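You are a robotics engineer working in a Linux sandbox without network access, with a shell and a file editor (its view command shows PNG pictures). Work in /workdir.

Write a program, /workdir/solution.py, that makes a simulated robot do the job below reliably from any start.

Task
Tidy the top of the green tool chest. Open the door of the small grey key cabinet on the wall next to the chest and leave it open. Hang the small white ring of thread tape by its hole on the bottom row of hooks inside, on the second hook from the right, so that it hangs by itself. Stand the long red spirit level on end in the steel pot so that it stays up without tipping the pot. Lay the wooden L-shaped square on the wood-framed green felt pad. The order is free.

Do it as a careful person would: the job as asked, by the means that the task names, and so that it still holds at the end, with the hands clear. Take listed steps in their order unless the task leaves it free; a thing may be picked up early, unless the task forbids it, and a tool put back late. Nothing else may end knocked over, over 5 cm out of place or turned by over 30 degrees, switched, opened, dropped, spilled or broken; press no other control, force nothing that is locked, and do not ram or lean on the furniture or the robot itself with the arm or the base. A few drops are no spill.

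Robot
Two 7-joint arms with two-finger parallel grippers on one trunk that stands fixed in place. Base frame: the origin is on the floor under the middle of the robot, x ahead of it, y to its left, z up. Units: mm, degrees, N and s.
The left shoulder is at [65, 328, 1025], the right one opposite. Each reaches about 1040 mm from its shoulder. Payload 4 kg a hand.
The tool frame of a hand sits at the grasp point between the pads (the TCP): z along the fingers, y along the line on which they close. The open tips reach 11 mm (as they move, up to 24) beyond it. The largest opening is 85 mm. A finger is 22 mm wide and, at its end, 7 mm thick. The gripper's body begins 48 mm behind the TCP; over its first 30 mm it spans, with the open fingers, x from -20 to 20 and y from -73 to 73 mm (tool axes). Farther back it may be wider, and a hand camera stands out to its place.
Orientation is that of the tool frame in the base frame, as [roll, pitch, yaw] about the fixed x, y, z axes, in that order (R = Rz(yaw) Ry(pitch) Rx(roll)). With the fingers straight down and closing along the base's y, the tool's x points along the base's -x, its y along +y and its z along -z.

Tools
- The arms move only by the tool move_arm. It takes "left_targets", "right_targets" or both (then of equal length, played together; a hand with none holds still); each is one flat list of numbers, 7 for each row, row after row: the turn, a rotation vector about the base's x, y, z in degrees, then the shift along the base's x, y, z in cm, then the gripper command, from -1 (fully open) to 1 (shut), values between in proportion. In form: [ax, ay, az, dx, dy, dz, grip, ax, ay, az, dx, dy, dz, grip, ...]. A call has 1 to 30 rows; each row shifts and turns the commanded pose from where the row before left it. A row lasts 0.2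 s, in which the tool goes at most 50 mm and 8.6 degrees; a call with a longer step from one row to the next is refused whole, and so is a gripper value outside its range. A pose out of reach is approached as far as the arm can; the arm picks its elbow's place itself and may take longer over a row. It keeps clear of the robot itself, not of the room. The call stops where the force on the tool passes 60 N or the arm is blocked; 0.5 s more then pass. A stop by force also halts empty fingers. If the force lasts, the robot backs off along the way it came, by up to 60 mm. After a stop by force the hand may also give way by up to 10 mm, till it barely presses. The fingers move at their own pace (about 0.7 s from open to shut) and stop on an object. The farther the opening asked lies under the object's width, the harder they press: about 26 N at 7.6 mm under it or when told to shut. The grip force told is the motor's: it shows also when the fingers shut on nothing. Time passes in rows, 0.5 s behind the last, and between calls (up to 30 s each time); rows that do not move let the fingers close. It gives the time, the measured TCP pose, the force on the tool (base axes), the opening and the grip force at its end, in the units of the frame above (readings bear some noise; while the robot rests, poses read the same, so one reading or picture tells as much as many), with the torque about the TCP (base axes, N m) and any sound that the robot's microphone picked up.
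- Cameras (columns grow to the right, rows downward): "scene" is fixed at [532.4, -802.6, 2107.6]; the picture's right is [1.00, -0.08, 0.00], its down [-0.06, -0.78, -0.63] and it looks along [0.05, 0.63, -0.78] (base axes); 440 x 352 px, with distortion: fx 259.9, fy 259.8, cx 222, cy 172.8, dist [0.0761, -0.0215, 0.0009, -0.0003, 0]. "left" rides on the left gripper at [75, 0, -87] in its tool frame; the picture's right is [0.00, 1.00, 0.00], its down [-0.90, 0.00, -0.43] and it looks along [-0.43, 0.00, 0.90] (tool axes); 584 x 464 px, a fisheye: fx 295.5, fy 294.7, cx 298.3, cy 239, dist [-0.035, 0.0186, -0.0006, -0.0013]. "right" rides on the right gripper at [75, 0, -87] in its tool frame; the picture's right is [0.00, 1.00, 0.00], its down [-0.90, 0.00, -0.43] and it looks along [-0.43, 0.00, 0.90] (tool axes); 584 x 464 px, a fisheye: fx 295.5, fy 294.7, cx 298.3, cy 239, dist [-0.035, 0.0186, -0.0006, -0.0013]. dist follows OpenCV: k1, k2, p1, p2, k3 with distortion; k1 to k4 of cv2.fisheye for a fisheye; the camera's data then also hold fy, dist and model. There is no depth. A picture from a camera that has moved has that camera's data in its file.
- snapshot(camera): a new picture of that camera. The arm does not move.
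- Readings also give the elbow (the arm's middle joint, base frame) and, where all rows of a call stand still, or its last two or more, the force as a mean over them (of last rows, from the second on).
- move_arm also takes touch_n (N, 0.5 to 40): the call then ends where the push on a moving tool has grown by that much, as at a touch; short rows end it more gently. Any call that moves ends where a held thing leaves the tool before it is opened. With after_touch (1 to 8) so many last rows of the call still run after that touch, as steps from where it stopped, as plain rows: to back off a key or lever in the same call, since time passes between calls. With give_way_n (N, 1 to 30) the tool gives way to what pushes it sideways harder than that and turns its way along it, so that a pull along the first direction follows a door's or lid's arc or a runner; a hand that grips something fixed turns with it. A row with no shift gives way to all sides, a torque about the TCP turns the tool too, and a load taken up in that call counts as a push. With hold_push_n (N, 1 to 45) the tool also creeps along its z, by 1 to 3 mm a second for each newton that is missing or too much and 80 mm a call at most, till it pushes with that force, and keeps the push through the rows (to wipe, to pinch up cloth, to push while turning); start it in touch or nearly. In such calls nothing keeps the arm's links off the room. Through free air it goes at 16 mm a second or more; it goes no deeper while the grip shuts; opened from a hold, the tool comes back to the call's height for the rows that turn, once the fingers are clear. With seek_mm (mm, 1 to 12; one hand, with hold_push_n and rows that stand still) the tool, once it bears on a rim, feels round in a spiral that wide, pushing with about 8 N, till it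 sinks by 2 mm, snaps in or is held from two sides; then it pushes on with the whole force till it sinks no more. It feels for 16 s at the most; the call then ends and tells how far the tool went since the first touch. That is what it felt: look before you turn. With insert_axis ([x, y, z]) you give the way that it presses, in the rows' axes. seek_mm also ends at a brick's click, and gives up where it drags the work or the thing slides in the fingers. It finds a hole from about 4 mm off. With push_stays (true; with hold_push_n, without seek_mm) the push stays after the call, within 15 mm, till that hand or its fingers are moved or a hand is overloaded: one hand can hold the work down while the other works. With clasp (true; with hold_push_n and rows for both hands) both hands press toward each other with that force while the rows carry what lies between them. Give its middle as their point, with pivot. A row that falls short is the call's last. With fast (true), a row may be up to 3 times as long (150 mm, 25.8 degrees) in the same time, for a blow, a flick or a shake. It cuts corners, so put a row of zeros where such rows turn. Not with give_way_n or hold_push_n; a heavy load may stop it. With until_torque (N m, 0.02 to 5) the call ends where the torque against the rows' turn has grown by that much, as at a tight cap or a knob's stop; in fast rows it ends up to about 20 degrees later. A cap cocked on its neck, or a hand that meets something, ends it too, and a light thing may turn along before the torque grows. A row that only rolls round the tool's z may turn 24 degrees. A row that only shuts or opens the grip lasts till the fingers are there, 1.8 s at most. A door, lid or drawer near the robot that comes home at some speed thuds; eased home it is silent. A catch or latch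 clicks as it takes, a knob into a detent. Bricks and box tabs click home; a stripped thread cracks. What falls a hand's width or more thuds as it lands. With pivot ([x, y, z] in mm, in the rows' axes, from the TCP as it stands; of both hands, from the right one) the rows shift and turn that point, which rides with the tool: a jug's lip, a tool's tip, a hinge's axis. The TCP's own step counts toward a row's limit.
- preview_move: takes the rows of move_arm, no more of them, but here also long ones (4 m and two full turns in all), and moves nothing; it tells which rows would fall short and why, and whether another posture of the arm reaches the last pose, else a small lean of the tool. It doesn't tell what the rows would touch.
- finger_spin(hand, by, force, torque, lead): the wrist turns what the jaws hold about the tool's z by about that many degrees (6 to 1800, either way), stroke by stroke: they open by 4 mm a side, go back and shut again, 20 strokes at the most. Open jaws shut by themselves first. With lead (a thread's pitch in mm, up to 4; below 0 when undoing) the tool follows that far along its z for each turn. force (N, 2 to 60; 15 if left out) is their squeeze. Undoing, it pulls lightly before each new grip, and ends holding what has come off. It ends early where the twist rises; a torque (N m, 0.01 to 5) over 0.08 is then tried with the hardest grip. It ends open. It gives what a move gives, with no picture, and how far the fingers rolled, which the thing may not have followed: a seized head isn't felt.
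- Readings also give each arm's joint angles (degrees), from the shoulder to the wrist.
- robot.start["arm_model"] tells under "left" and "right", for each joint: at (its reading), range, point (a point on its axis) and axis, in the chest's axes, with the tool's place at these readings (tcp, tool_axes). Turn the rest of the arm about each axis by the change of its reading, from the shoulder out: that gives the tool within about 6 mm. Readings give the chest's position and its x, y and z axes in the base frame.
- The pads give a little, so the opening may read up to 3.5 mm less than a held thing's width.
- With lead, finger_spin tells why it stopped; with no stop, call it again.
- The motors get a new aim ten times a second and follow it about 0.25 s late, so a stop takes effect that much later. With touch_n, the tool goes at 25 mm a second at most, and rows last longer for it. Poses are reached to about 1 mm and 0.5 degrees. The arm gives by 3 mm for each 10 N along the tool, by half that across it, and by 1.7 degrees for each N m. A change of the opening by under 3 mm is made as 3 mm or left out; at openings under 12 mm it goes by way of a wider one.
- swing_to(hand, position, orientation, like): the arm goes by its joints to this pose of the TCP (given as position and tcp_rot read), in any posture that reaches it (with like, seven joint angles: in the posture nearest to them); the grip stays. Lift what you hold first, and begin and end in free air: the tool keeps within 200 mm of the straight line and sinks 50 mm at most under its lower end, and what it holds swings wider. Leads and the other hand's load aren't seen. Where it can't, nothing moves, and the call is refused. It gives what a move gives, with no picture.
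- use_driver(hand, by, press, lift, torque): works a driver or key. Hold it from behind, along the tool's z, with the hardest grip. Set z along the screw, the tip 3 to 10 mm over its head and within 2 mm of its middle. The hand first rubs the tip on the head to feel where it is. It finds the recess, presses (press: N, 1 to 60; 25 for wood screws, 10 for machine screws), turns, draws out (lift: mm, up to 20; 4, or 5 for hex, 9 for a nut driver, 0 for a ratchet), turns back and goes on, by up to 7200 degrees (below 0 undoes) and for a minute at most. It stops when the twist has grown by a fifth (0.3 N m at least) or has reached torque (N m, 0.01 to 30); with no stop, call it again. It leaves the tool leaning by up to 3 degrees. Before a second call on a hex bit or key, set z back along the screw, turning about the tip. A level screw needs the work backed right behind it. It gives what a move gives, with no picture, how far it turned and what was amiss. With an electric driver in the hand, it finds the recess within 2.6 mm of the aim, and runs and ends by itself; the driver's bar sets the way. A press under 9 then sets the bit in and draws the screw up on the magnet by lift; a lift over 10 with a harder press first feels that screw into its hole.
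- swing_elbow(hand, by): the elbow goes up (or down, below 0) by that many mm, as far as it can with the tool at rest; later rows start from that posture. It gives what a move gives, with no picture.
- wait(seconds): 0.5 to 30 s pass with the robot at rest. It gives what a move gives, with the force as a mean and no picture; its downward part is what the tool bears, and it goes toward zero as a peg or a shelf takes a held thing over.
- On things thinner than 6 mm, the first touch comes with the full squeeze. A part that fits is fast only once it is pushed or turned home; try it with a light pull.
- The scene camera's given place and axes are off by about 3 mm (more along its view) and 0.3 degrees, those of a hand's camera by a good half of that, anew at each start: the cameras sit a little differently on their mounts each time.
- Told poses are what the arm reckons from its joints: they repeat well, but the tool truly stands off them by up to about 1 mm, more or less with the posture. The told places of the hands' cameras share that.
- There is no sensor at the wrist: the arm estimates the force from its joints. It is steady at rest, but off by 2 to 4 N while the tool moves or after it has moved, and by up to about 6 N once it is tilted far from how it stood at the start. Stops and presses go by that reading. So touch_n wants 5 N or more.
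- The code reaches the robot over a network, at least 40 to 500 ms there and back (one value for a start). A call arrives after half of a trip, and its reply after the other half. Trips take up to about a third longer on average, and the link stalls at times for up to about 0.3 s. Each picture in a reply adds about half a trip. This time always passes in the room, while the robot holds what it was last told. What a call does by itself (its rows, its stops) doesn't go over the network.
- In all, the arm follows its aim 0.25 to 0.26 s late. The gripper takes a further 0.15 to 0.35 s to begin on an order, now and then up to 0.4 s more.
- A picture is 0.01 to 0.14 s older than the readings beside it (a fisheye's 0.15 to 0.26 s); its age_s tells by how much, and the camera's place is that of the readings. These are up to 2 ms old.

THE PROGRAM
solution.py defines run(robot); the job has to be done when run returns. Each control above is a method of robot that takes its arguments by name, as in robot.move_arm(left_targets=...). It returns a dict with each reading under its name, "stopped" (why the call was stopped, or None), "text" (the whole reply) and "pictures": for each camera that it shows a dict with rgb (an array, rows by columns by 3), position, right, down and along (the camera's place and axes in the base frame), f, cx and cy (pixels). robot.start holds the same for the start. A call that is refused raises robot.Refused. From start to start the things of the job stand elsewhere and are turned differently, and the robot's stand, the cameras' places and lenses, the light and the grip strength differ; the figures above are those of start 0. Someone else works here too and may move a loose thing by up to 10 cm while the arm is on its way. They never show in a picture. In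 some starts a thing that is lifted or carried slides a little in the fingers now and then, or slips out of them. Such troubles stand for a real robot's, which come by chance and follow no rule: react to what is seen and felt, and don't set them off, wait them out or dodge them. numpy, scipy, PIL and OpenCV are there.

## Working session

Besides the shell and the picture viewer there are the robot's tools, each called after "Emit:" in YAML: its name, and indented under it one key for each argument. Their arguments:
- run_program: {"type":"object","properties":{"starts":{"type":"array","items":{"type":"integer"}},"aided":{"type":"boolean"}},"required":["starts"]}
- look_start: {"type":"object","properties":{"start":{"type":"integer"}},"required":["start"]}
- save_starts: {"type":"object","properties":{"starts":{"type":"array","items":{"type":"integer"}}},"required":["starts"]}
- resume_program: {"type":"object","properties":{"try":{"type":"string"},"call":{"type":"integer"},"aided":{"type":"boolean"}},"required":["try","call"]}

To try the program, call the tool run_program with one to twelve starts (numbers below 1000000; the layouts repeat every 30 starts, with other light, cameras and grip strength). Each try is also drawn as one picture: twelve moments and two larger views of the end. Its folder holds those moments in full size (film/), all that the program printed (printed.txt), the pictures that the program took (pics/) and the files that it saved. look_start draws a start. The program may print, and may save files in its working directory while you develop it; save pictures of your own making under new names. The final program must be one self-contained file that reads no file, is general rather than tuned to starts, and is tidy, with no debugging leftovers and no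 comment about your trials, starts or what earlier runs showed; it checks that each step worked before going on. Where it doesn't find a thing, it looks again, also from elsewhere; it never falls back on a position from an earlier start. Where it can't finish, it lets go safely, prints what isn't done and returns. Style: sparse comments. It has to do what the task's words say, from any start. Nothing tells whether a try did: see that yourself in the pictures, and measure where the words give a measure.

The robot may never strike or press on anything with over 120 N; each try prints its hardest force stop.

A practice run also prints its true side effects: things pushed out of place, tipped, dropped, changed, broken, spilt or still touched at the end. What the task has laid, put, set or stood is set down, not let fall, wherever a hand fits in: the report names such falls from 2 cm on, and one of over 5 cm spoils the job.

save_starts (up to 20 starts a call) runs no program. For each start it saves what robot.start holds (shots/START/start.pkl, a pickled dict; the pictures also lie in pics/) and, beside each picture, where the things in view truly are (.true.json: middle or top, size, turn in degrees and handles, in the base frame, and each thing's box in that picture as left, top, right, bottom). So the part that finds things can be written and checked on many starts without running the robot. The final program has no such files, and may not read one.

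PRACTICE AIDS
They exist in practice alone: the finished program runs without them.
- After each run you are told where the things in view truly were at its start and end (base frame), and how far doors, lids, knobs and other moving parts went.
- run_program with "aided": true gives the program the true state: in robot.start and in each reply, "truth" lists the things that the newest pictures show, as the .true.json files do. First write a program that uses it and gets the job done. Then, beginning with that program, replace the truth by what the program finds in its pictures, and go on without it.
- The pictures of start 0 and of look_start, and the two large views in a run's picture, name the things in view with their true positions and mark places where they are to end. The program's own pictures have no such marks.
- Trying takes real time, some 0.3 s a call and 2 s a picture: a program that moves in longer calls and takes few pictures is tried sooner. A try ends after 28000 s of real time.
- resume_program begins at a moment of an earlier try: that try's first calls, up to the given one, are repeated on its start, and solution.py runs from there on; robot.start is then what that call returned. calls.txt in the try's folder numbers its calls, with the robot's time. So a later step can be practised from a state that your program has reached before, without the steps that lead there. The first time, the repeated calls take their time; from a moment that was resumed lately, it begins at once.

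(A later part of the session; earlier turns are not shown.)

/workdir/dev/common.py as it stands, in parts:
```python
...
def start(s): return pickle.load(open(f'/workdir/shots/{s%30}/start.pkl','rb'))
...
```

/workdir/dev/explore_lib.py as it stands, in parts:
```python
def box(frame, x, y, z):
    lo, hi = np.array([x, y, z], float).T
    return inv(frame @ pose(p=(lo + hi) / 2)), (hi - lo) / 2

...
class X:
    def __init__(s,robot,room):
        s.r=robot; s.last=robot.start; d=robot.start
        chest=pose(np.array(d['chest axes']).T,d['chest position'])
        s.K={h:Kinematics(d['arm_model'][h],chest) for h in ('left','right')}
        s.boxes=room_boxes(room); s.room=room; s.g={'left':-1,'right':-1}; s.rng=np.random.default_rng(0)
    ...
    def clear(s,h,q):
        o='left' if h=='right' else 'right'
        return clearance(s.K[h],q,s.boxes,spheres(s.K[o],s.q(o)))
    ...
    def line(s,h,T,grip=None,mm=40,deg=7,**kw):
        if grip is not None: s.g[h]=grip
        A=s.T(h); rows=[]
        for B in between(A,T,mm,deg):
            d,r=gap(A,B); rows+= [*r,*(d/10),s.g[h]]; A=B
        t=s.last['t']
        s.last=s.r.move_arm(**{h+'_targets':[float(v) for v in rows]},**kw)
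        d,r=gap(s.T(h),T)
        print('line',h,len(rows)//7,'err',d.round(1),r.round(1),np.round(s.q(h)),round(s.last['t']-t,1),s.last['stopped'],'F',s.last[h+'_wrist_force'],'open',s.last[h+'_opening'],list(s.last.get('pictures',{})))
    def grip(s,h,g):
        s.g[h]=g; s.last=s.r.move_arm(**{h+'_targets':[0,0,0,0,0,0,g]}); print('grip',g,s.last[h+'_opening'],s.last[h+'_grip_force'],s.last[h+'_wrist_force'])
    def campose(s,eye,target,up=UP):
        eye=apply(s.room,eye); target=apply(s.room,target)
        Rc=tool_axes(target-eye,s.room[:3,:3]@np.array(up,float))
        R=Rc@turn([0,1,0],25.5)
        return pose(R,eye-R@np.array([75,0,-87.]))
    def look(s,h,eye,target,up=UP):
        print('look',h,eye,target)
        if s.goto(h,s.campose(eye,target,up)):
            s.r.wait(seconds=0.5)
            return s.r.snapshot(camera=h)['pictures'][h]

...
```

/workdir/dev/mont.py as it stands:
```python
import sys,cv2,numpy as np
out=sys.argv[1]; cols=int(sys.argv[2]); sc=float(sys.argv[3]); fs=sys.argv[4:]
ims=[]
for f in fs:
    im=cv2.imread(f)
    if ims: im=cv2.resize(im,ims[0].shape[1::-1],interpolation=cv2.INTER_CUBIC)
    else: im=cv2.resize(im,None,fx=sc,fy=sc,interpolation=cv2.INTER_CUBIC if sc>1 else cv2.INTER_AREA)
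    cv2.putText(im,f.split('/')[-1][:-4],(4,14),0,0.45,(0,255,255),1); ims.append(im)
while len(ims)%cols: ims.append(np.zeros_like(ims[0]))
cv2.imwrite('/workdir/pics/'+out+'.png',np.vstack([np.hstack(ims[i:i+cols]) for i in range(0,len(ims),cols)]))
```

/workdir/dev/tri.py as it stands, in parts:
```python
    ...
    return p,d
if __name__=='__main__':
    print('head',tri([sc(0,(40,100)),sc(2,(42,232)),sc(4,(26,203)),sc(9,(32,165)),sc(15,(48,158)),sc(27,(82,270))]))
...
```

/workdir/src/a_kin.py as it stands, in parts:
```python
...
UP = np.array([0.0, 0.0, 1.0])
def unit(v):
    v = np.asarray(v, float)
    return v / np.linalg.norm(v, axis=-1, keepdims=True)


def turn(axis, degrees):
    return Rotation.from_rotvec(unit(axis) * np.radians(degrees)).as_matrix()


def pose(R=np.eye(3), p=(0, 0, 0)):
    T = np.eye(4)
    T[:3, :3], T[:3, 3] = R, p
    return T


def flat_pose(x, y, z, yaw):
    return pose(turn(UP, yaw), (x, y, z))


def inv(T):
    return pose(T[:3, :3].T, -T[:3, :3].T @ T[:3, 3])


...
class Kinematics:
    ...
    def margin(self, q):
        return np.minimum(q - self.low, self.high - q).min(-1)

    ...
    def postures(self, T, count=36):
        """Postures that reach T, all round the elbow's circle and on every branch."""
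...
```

View /workdir/pics/a.png

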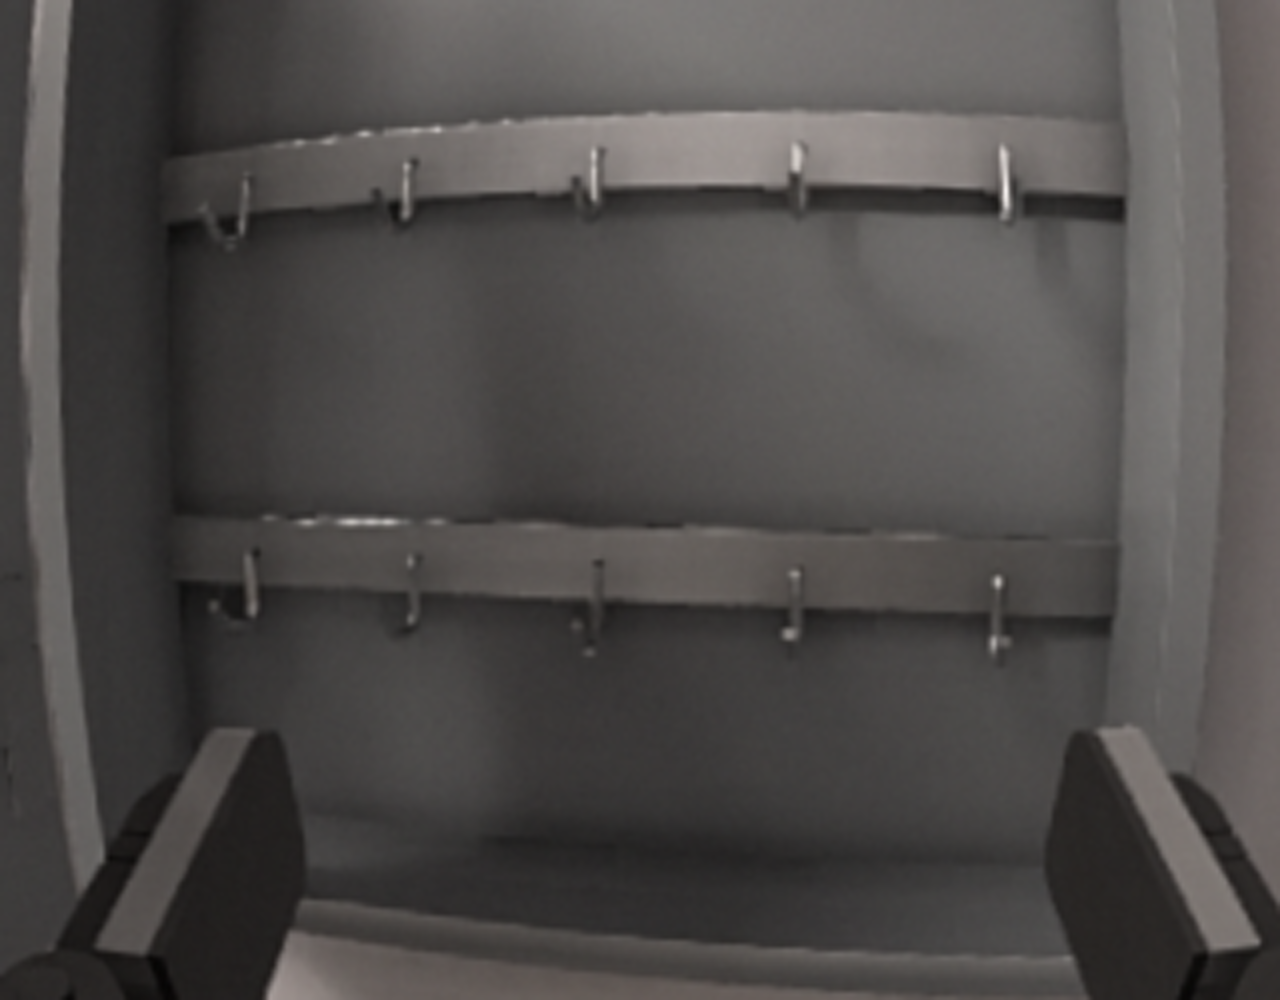

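```bash
cd /workdir; cat > dev/e6.py <<'E'
def run(robot):
    np.set_printoptions(precision=1,suppress=True,linewidth=170)
    import pickle
    robot.start=dict(robot.wait(seconds=0.5),arm_model=ARM)
    x=X(robot,flat_pose(680,296,0,45)); room=x.room; h='right'
    x.boxes[2]=box(room,(0,80),(-305,5),(1280,1680)); x.boxes.append(box(room,(-305,0),(-20,50),(1280,1680)))
    x.boxes[2]=box(room,(60,80),(-305,5),(1280,1680))
    for b in [((0,80),(-305,-285),(1290,1670)),((0,80),(-15,5),(1290,1670)),((0,80),(-305,5),(1285,1305))]: x.boxes.append(box(room,*b))
    x.grip(h,-1)
    def lk(eye,tg):
        for up in [(0,0,1),(0,1,1),(0,-1,1),(0,1,0),(0,-1,0),(0,0,-1),(0,1,-1),(0,-1,-1)]:
            T=x.campose(eye,tg,up); Q=x.K[h].postures(T,72)
            if len(Q) and ((x.clear(h,Q)>10)&(x.K[h].margin(Q)>5)).any():
                if x.look(h,eye,tg,up) is not None: return
        print('cannot',eye)
    lk((-150,-200,1390),(56,-200,1378))
    print([t for t in robot.snapshot(camera=h)['truth'] if 'hook' in t['name']])
    lk((-110,-200,1390),(56,-160,1378))
    lk((-110,-90,1390),(56,-180,1378))
    lk((-80,-100,1380),(56,-150,1378))
    lk((-120,-260,1380),(56,-180,1378))
    lk((-110,-150,1480),(56,-150,1400))
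    lk((-250,-330,1480),(0,-220,1480))
    lk((-300,-100,1330),(0,-150,1450))
    lk((-450,-150,1480),(-200,0,1480))
E
python3 - <<'E'
import pickle
d=pickle.load(open('/workdir/shots/0/start.pkl','rb'))
open('/workdir/dev/arm0.py','w').write('ARM='+repr(d['arm_model'])+'\n')
E
cat src/a_kin.py dev/explore_lib.py dev/arm0.py dev/e6.py > solution.py
```

```text
(no output)
```

Emit:
resume_program:
  try: "runs/011_start0"
  call: 50
  aided: true

```text
start 0: the program ran to its end; ended at 160 s after 44 calls; force stops 0; side effects: none; picture: runs/012_start0/film.png
truly, at the start (base frame, mm): key cabinet door middle [791.0, 196.0, 1480.0], turned to 0.0 degrees (shut 0.0, open 105.0); thread tape middle [863.0, -141.0, 968.0], turned 45.0 degrees; spirit level middle [718.0, -428.0, 986.0], turned 45.0 degrees; stick pot middle [750.0, -190.0, 1025.0], turned 99.0 degrees; clamping square middle [610.0, -379.0, 969.0], turned 170.0 degrees; felted display panel middle [969.0, -219.0, 969.0], turned 45.0 degrees; first aid cabinet door middle [416.0, 486.0, 1480.0], turned to 0.0 degrees (shut 0.0, open 105.0); top tool cabinet drawer middle [729.0, -305.0, 872.0], slid to 0.0 (shut 0.0, open 375.0)
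truly, at the end (base frame, mm): key cabinet door middle [577.0, 186.0, 1480.0], turned to 90.9 degrees (shut 0.0, open 105.0); thread tape middle [863.0, -141.0, 968.0], turned 45.0 degrees; bottom fourth key hook top [862.0, 193.0, 1378.0], turned -45.0 degrees; spirit level middle [718.0, -428.0, 986.0], turned 45.0 degrees; stick pot middle [750.0, -190.0, 1025.0], turned 99.0 degrees; clamping square middle [610.0, -379.0, 969.0], turned 170.0 degrees; felted display panel middle [969.0, -219.0, 969.0], turned 45.0 degrees; first aid cabinet door middle [416.0, 486.0, 1480.0], turned to 0.0 degrees (shut 0.0, open 105.0)
truly, parts that move: key cabinet door turns from 0 (shut) to 105 (open) degrees: 0 at the start, 0 to 90.9 on the way, 90.9 at the end; first aid cabinet door turns from 0 (shut) to 105 (open) degrees: 0 at the start, 0 to 0 on the way, 0 at the end; top tool cabinet drawer slides from 0 (shut) to 375 (open) mm: 0 at the start, 0 to 0 on the way, 0 at the end
grip -1 84.8 0.1 [0.6, -0.8, 1.7]
look right (-150, -200, 1390) (56, -200, 1378)
[{'name': 'bottom fourth key hook', 'top': [862.0, 193.0, 1378.0], 'size': [6.0, 9.0], 'yaw': -45.0}]
look right (-110, -200, 1390) (56, -160, 1378)
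look right (-110, -90, 1390) (56, -180, 1378)
look right (-80, -100, 1380) (56, -150, 1378)
look right (-120, -260, 1380) (56, -180, 1378)
look right (-110, -150, 1480) (56, -150, 1400)
look right (-250, -330, 1480) (0, -220, 1480)
refused
look right (-300, -100, 1330) (0, -150, 1450)
refused
look right (-450, -150, 1480) (-200, 0, 1480)
```

```bash
cd /workdir; python3 dev/mont.py a 3 1 $(ls runs/012_start0/pics/*right.png | tail -n 10 | sed 2d); ls runs/012_start0/pics/*png
```

```text
runs/012_start0/pics/075_right.png
runs/012_start0/pics/076_right.png
runs/012_start0/pics/080_right.png
runs/012_start0/pics/085_right.png
runs/012_start0/pics/090_right.png
runs/012_start0/pics/096_right.png
runs/012_start0/pics/101_right.png
runs/012_start0/pics/107_right.png
runs/012_start0/pics/114_right.png
runs/012_start0/pics/119_right.png
```

View /workdir/pics/a.png

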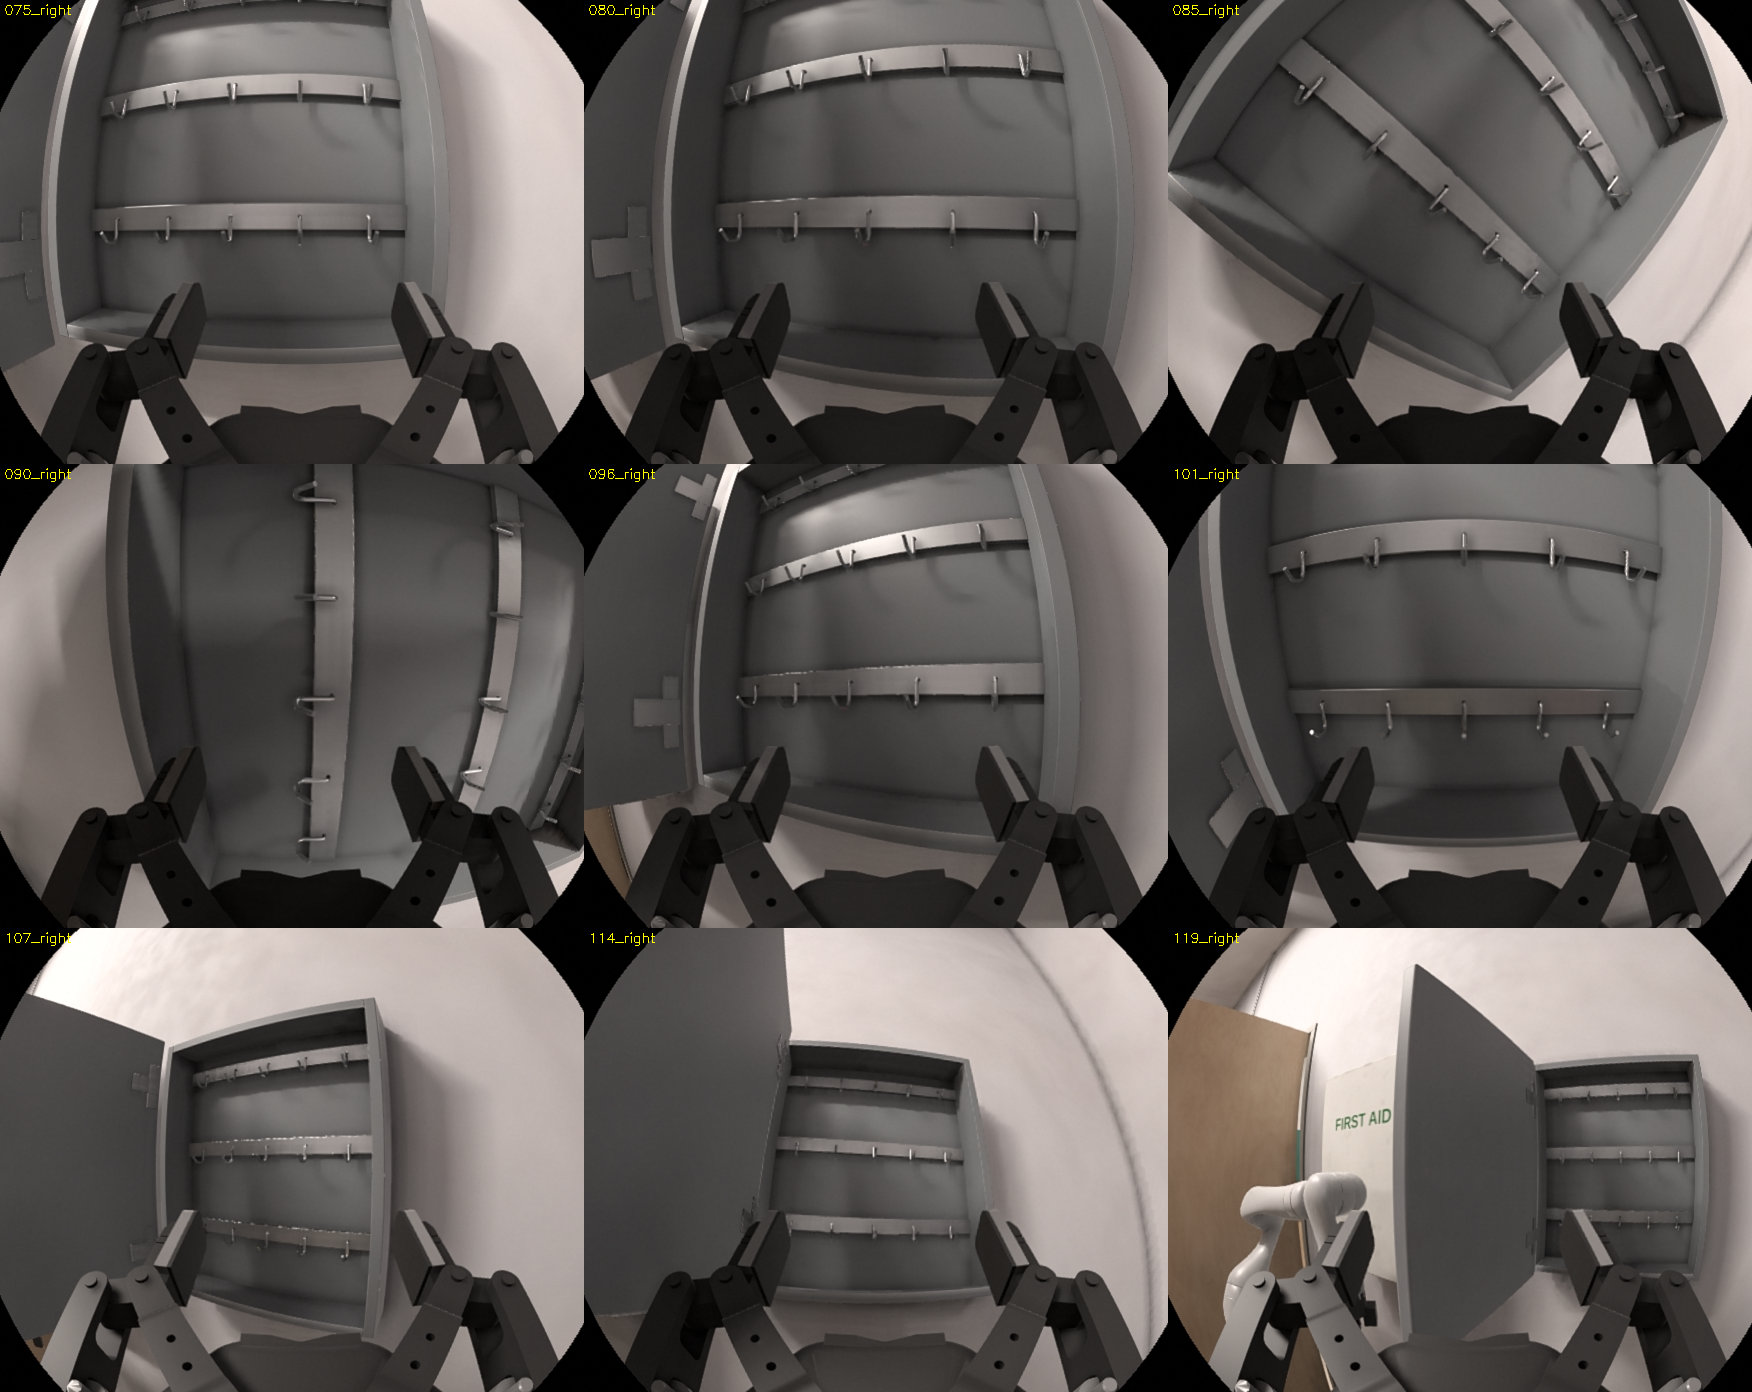

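```bash
cd /workdir; cat > src/b_view.py <<'E'


class View:
    """A picture with its camera, placed in a chosen frame."""

    def __init__(self, picture, frame=np.eye(4)):
        self.picture = picture
        self.rgb = np.asarray(picture["rgb"], np.float32)
        axes = Rotation.from_matrix(np.column_stack([picture["right"], picture["down"], picture["along"]]))
        self.pose = inv(frame) @ pose(axes.as_matrix(), picture["position"])
        self.eye = self.pose[:3, 3]
        self.K = np.array([[picture["f"], 0, picture["cx"]], [0, picture.get("fy", picture["f"]), picture["cy"]],
                           [0, 0, 1.0]])
        self.dist = np.array(picture.get("dist", np.zeros(5)), float)
        self.fisheye = picture.get("model") == "fisheye"

    def project(self, points):
        x, y, z = np.moveaxis((np.asarray(points, float) - self.eye) @ self.pose[:3, :3], -1, 0)
        d = self.dist
        if self.fisheye:
            r = np.hypot(x, y) + 1e-9
            t = np.arctan2(r, z)
            t2 = t * t
            s = t * (1 + t2 * (d[0] + t2 * (d[1] + t2 * (d[2] + t2 * d[3])))) / r
            u, v, seen = x * s, y * s, t < 1.05
        else:
            x, y = x / np.maximum(z, 1), y / np.maximum(z, 1)
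            r2 = x * x + y * y
            s = 1 + r2 * (d[0] + r2 * (d[1] + r2 * d[4]))
            u = x * s + 2 * d[2] * x * y + d[3] * (r2 + 2 * x * x)
            v = y * s + d[2] * (r2 + 2 * y * y) + 2 * d[3] * x * y
            seen = (z > 1) & (r2 < 1.5)
        uv = np.stack([self.K[0, 0] * u + self.K[0, 2], self.K[1, 1] * v + self.K[1, 2]], -1)
        return np.where(seen[..., None], uv, -99.0)

    def rays(self, pixels):
        undistort = cv2.fisheye.undistortPoints if self.fisheye else cv2.undistortPoints
        n = undistort(np.asarray(pixels, float).reshape(-1, 1, 2), self.K, self.dist).reshape(-1, 2)
        return unit(np.column_stack([n, np.ones(len(n))]) @ self.pose[:3, :3].T)

    def on_plane(self, pixels, height, axis=2):
        d = self.rays(pixels)
        return self.eye + d * ((height - self.eye[axis]) / d[:, axis])[:, None]

    def sample(self, image, points, outside=0.0):
        uv = self.project(points).astype(np.float32)
        shape = uv.shape[:-1]
        count = int(np.prod(shape))
        uv = np.resize(uv.reshape(-1, 2), (-(-count // 1024), 1024, 2))
        out = cv2.remap(np.asarray(image, np.float32), uv, None, cv2.INTER_LINEAR, borderValue=(outside,) * 4)
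        return out.reshape((-1,) + out.shape[2:])[:count].reshape(shape + out.shape[2:])
E
cat > dev/common.py <<'E'
import sys,pickle,json,os,glob,time
for _f in sorted(glob.glob('/workdir/src/*.py')): exec(compile(open(_f).read(),_f,'exec'))
np.set_printoptions(precision=1,suppress=True,linewidth=170)
def start(s): return pickle.load(open(f'/workdir/shots/{s%30}/start.pkl','rb'))
def truth(s):
    T={}
    for c in ['scene','left','right']:
        for t in json.load(open(f'/workdir/shots/{s%30}/pics/000_{c}.true.json'))['things']: T.setdefault(t['name'],t)
    return T
def true_room(s):
    k=truth(s)['key cabinet door']; p=np.array(k['pivot']); d=np.array(k['centre'])-p
    yaw=round((np.degrees(np.arctan2(d[1],d[0]))+87)/45)*45
    R=turn(UP,yaw); r=R.T@p; r=np.array([np.round((r[0]-40)/50)*50+40,np.round((r[1]+21)/50)*50-21,0])
    return pose(R,R@r)
def pic(f):
    f=f if f.startswith('/') else '/workdir/runs/'+f
    f=f.replace('.png','')
    d=json.load(open(f+'.json')); d['rgb']=cv2.imread(f+'.png')[:,:,::-1].copy(); return d
def save(name,im): cv2.imwrite(f'/workdir/pics/{name}.png',np.clip(im,0,255).astype(np.uint8)[...,::-1] if im.ndim==3 else np.clip(im,0,255).astype(np.uint8))
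def ortho(v,o,du,dv,nu,nv,img=None):
    P=np.array(o,float)+np.arange(nu)[None,:,None]*np.array(du,float)+np.arange(nv)[:,None,None]*np.array(dv,float)
    return v.sample(v.rgb if img is None else img,P)
def grid(ims,cols):
    ims=list(ims)
    while len(ims)%cols: ims.append(np.zeros_like(ims[0]))
    return np.vstack([np.hstack(ims[i:i+cols]) for i in range(0,len(ims),cols)])
E
cat > dev/t5.py <<'E'
from common import *
room=true_room(0); print(room[:3,3])
V={n:View(pic(f'012_start0/pics/{n}_right'),room) for n in ['075','080','085','090','096','101']}
ims=[]
for n,Y in [('075',-2.),('080',0),('085',4),('090',2),('090',3),('096',0),('096',1),('101',0),('101',4),('075',0),('080',4),('090',0)]:
    Y=-201.5+(3-max(Y,0))*53.5 if Y>=0 else -201.5+2*53.5
    im=ortho(V[n],(30,Y,1410),(0.14,0,0),(0,0,-0.14),400,330); im=np.clip(im*1.8,0,255).astype(np.uint8).copy()
    for x in range(30,90,10): cv2.line(im,(int((x-30)/.14),0),(int((x-30)/.14),12),(255,255,0)); cv2.putText(im,str(x),(int((x-30)/.14),24),0,0.4,(255,255,0))
    for z in range(1370,1410,10): cv2.line(im,(0,int((1410-z)/.14)),(12,int((1410-z)/.14)),(255,255,0)); cv2.putText(im,str(z),(14,int((1410-z)/.14)),0,0.4,(255,255,0))
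    cv2.putText(im,f'{n} {Y}',(200,320),0,0.5,(0,255,0)); ims.append(im)
save('a',grid(ims,4))
# plane sweep for the rail
for X in range(60,84,2):
    I=[ortho(v,(X,-10,1410),(0,-1,0),(0,0,-1),280,40).mean(2) for v in V.values()]
    I=np.array([i-cv2.GaussianBlur(i,(0,0),4) for i in I]); print(X,round(float(I.mean(0).std()/I.std()),3),end='; ')
save('b',grid([ortho(V[n],(70,15,1420),(0,-.25,0),(0,0,-.25),1320,240)*1.7 for n in ['075','080','096','101']],1))
E
cd dev; python3 t5.py
```

```text
[679.5 296.3   0. ]
60 0.723; 62 0.757; 64 0.754; 66 0.769; 68 0.781; 70 0.753; 72 0.715; 74 0.688; 76 0.667; 78 0.652; 80 0.644; 82 0.639; 
```

View /workdir/pics/b.png

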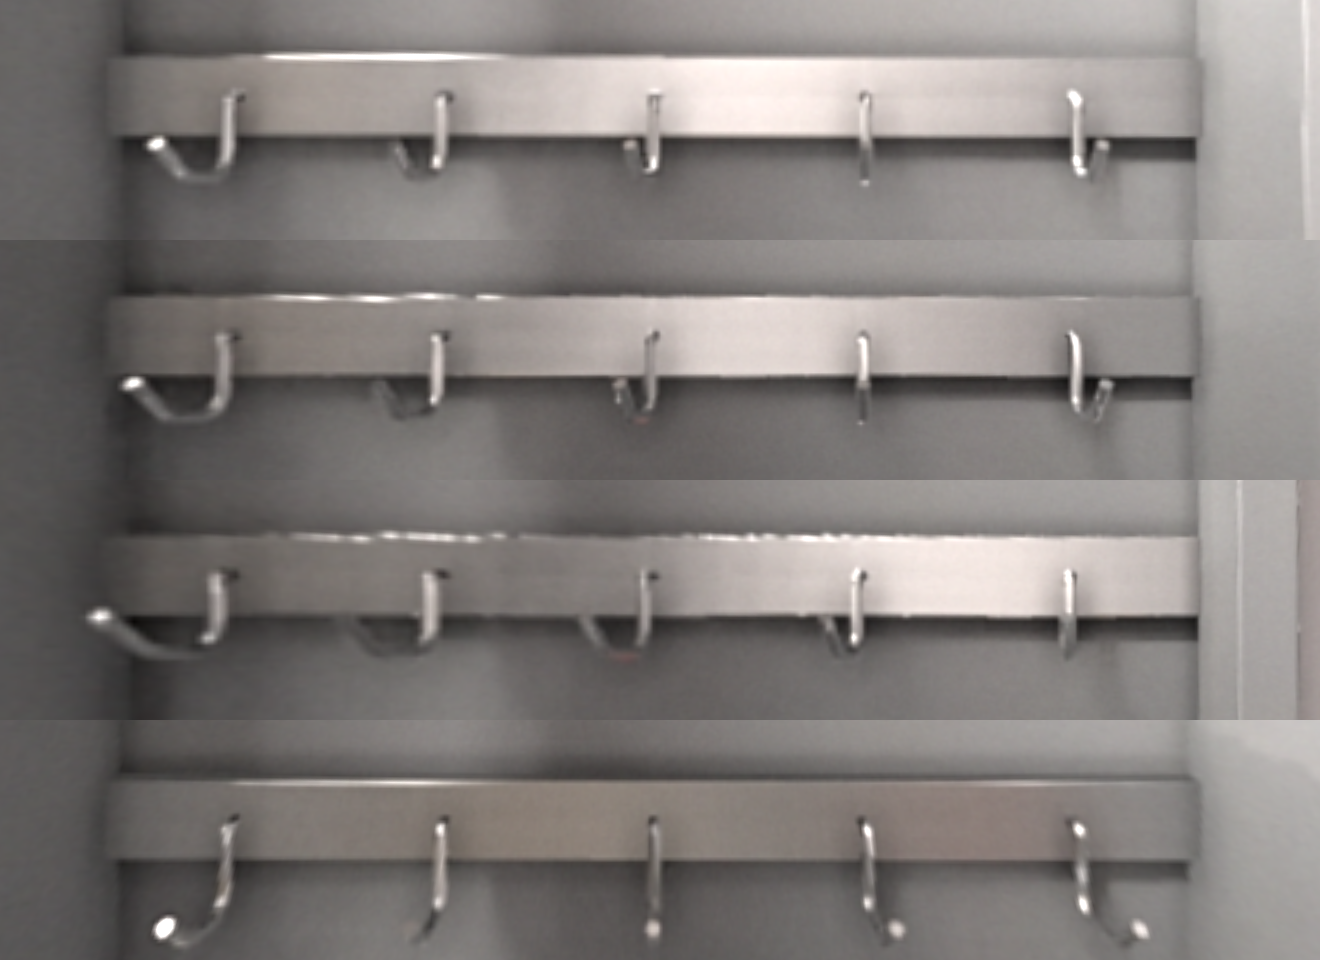

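```bash
cd /workdir/dev; cat > t5.py <<'E'
from common import *
room=true_room(0)
V={n:View(pic(f'012_start0/pics/{n}_right'),room) for n in ['075','080','085','090','096','101','107','114','119']}
ims=[]
for n,k in [('075',0),('080',0),('096',0),('096',1),('085',4),('090',3)]:
    Y=-44.4-52.3*k
    im=ortho(V[n],(30,Y,1410),(0.12,0,0),(0,0,-0.12),420,380); im=np.clip(im*1.8,0,255).astype(np.uint8).copy()
    for x in range(30,90,10): cv2.line(im,(int((x-30)/.12),0),(int((x-30)/.12),400),(90,90,0)); cv2.putText(im,str(x),(int((x-30)/.12),24),0,0.4,(255,255,0))
    for z in range(1370,1410,10): cv2.line(im,(0,int((1410-z)/.12)),(420,int((1410-z)/.12)),(90,90,0)); cv2.putText(im,str(z),(14,int((1410-z)/.12)),0,0.4,(255,255,0))
    cv2.putText(im,f'{n} {Y:.0f}',(200,370),0,0.5,(0,255,0)); ims.append(im)
save('a',grid(ims,3))
def tri(obs):
    A=np.zeros((3,3));b=np.zeros(3);L=[]
    for n,uv in obs:
        p=V[n].eye;d=V[n].rays([uv])[0];M=np.eye(3)-np.outer(d,d);A+=M;b+=M@p;L.append((p,d))
    x=np.linalg.solve(A,b); return x,[round(float(np.linalg.norm(np.cross(x-p,d))),1) for p,d in L]
print('inner front top right',tri([('107',(364,79)),('114',(379,137)),('119',(524,133)),('085',(548,120))]))
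print('outer front top right',tri([('107',(374,70)),('114',(385,131)),('119',(530,127)),('085',(559,120))]))
print('inner front bottom left',tri([('075',(66,323)),('080',(97,328)),('096',(117,309))]))
print('inner back bottom left',tri([('075',(101,306)),('080',(139,309)),('085',(46,157))]))
print('inner front bottom right',tri([('085',(344,388)),('107',(366,400))]))
E
python3 t5.py
```

```text
inner front top right (array([  27.4, -286.6, 1648. ]), [3.7, 1.1, 3.1, 6.4])
outer front top right (array([  20.9, -297. , 1657.5]), [0.2, 1.2, 1.5, 1.8])
inner front bottom left (array([  13.8,  -21.3, 1316.4]), [0.5, 0.9, 0.6])
inner back bottom left (array([  68.3,  -16.9, 1316. ]), [0.7, 0.6, 0.2])
inner front bottom right (array([  23.2, -288. , 1312.3]), [0.1, 0.1])
```

View /workdir/pics/a.png

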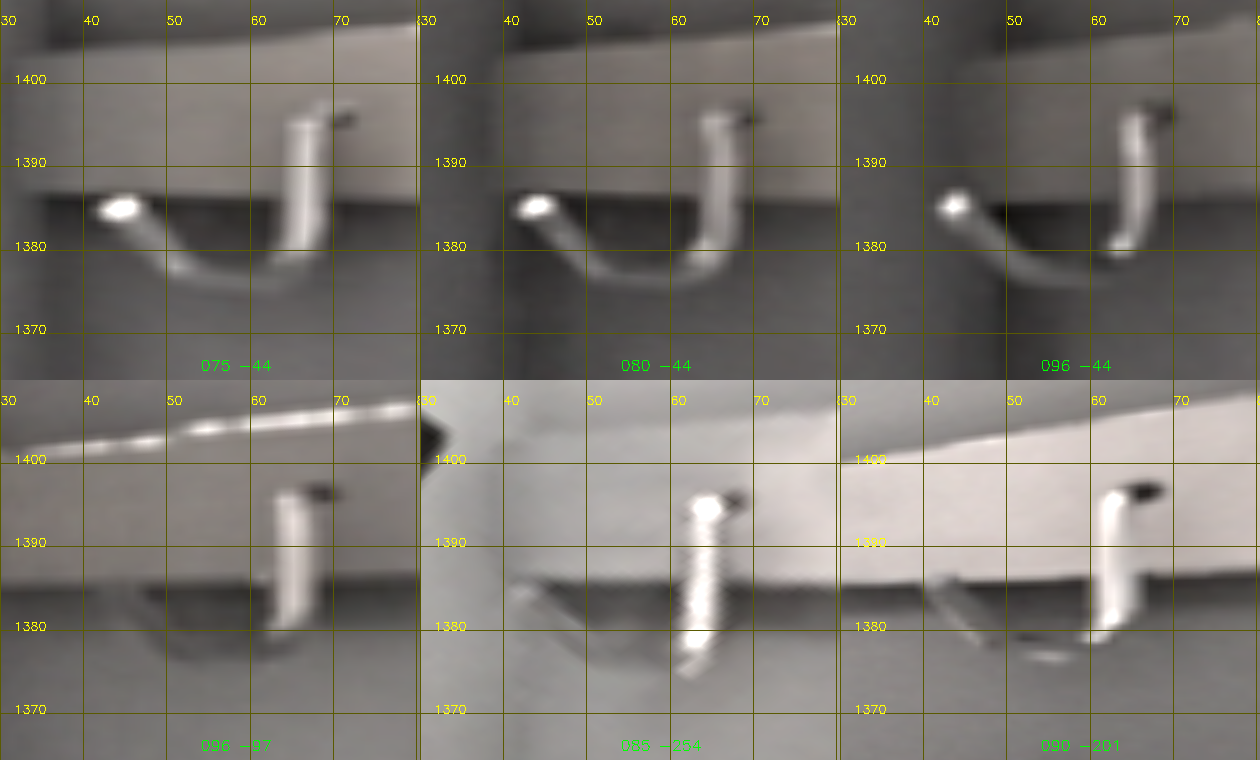

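```bash
cd /workdir/dev
cat > t6.py <<'E'
from common import *
room=true_room(0)
V={n:View(pic(f'005_start0/pics/{n}_right'),room) for n in ['006','010','014','027']}
def G(v,o,du,dv,nu,nv,gain=1.2):
    im=np.clip(ortho(v,o,du,dv,nu,nv)*gain,0,255).astype(np.uint8).copy()
    a=int(np.argmax(np.abs(du)));b=int(np.argmax(np.abs(dv)))
    for x in range(-1000,2000,20):
        u=(x-o[a])/du[a]
        if 0<=u<nu: cv2.line(im,(int(u),0),(int(u),8),(255,255,0)); cv2.putText(im,str(x),(int(u)-12,20),0,0.33,(255,255,0))
        w=(x-o[b])/dv[b]
        if 0<=w<nv: cv2.line(im,(0,int(w)),(8,int(w)),(255,255,0)); cv2.putText(im,str(x),(10,int(w)+4),0,0.33,(255,255,0))
    return im
A=G(V['014'],(-50,-650,978),(-.4,0,0),(0,.4,0),580,620)
B=G(V['010'],(-190,-520,1090),(-.4,0,0),(0,.4,0),580,620)
C=G(V['027'],(-410,-540,978),(-.4,0,0),(0,.4,0),580,620)
D=G(V['006'],(-230,-528,1030),(-.3,0,0),(0,0,-.3),1740,300)
save('a',np.vstack([np.hstack([A,B,C]),D]))
E
python3 t6.py
```

```text
(no output)
```

View /workdir/pics/a.png

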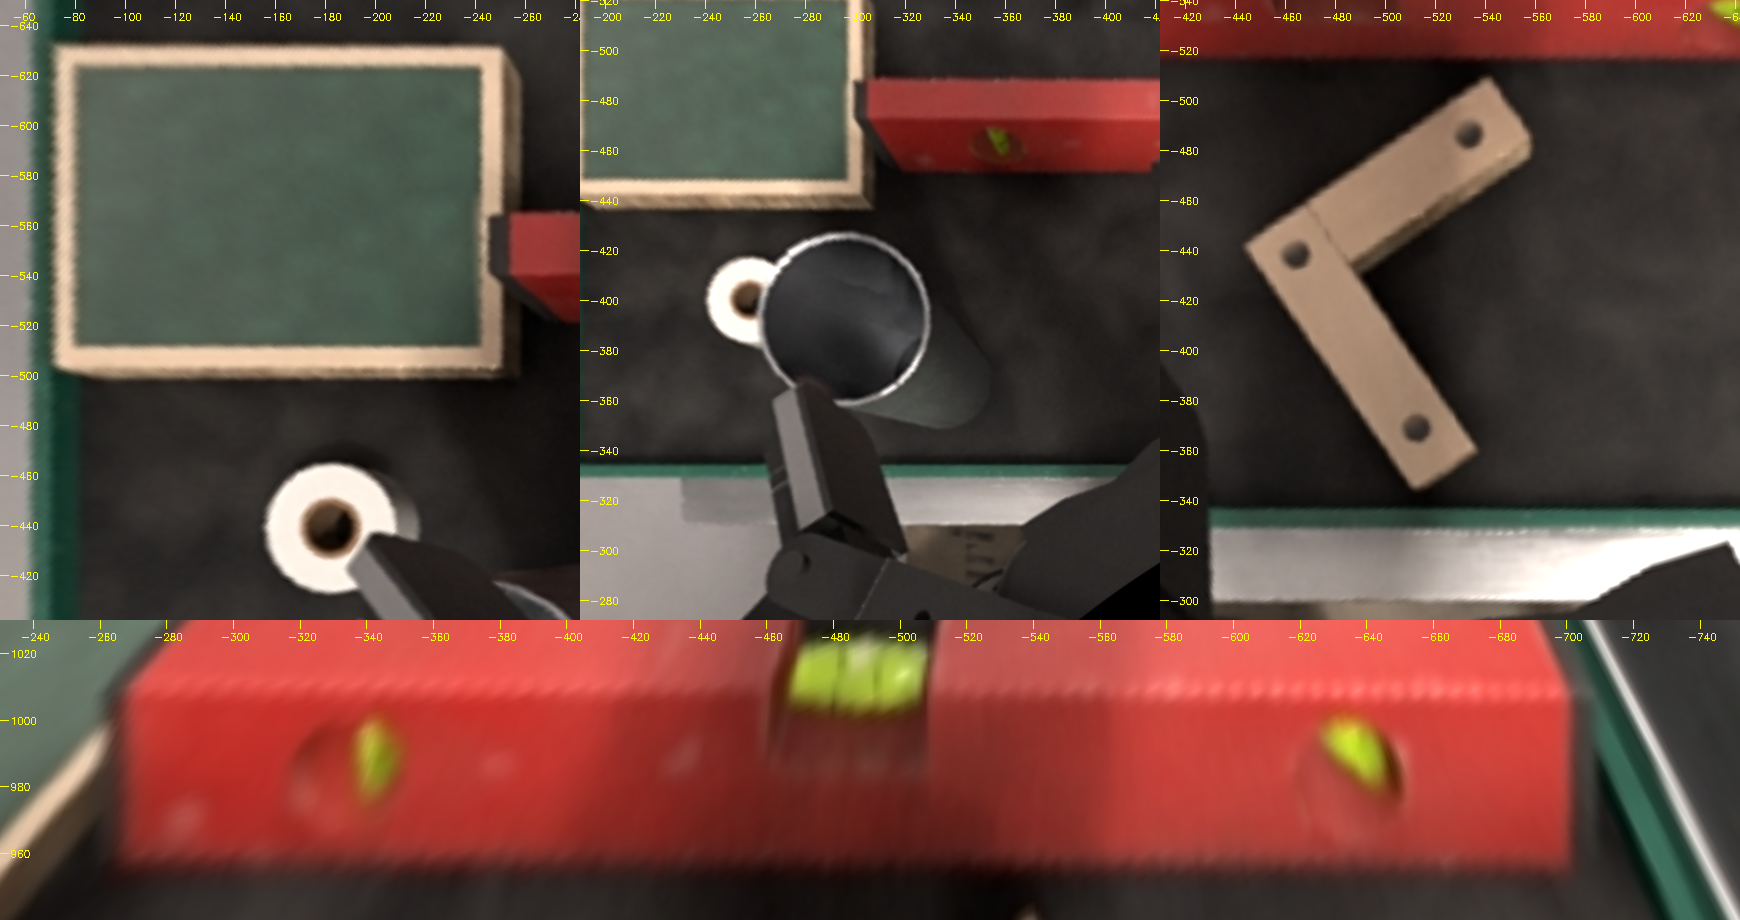

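```bash
cd /workdir/dev
cat > t7.py <<'E'
from common import *
room=true_room(0)
V={n:View(pic(f'005_start0/pics/{n}_right'),room) for n in ['006','010','014','018','022','027']}
V.update({n:View(pic(f'012_start0/pics/{n}_right'),room) for n in ['119','114']})
def tri(obs):
    A=np.zeros((3,3));b=np.zeros(3);L=[]
    for n,uv in obs:
        v=V[n] if n in V else View(start(n)['pictures']['scene'],true_room(n)) if isinstance(n,int) else View(start(n[0])['pictures'][n[1]],true_room(n[0]))
        p=v.eye;d=v.rays([uv])[0];M=np.eye(3)-np.outer(d,d);A+=M;b+=M@p;L.append((p,d))
    x=np.linalg.solve(A,b); return x,[round(float(np.linalg.norm(np.cross(x-p,d))),1) for p,d in L]
if __name__=='__main__':
  print('BL',tri([('006',(157,98)),('010',(275,106)),('014',(353,125)),('027',(157,98))]))
  print('FL',tri([('006',(41,258)),('010',(108,258)),('014',(96,244))]))
  print('BR',tri([('006',(450,154)),('010',(565,243)),((0,'right'),(99,340))][:2]))
  print('FR',tri([((0,'right'),(176,226)),(1,(379,244)),(2,(228,293)),(9,(216,287))]))
  print('room corner',V['014'].on_plane([(313,20),(311,120)],80,0),V['010'].on_plane([(222,10),(235,120)],80,0),V['018'].on_plane([(577,220)],80,0),V['114'].on_plane([(530,200)],80,0))
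  print('locker top front left',tri([(3,(366,165)),(16,(381,182)),(28,(330,297)),(13,(115,258)),(29,(73,214))]))
  print('fa top right front',tri([('018',(100,98)),('022',(29,63))]))
  ims=[]
  for n,th in [('047',76),('050',90),('054',90.8)]:
    v=View(pic(f'011_start0/pics/{n}_right'),room@pose(turn(UP,-th)))
    im=np.clip(ortho(v,(-50,-252.5,1474),(.15,0,0),(0,0,-.15),480,400)*1.3,0,255).astype(np.uint8).copy()
    for x in range(-50,20,10): cv2.line(im,(int((x+50)/.15),0),(int((x+50)/.15),400),(90,90,0)); cv2.putText(im,str(x),(int((x+50)/.15),24),0,0.4,(255,255,0))
    ims.append(im)
  B=[ortho(V[n],(x,20,1680),(0,-1,0),(0,0,-1),360,400) for n,x in [('018',0),('022',0),('018',-30),('022',-30)]]
  save('a',np.vstack([np.hstack(ims),np.hstack(B)]))
E
python3 t7.py; ls ../runs/012_start0/film
```

```text
BL (array([ -48.6, -791.1,  962.8]), [1.1, 1.4, 1.5, 1.1])
FL (array([ -57.2, -331.8,  970.1]), [0.3, 0.3, 0.2])
BR (array([-729.1, -789. ,  962.9]), [1.6, 1.6])
FR (array([-726.8, -337.7,  978.3]), [8.0, 11.0, 9.0, 7.5])
room corner [[  80.  -792.5 1138.2]
 [  80.  -793.5  911.8]] [[  80.  -796.7 1182.4]
 [  80.  -787.   885.7]] [[  80.  -766.5 1520.8]] [[  80.  -741.4 1621.7]]
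locker top front left (array([-892.9, -348. , 1801.3]), [2.8, 2.2, 4.2, 4.7, 4.4])
fa top right front (array([ -36.3,  160.4, 1715.5]), [2.9, 2.9])
00_0s.png
01_11s.png
02_29s.png
03_42s.png
04_53s.png
05_63s.png
06_83s.png
07_95s.png
08_109s.png
09_124s.png
10_150s.png
11_160s.png
```

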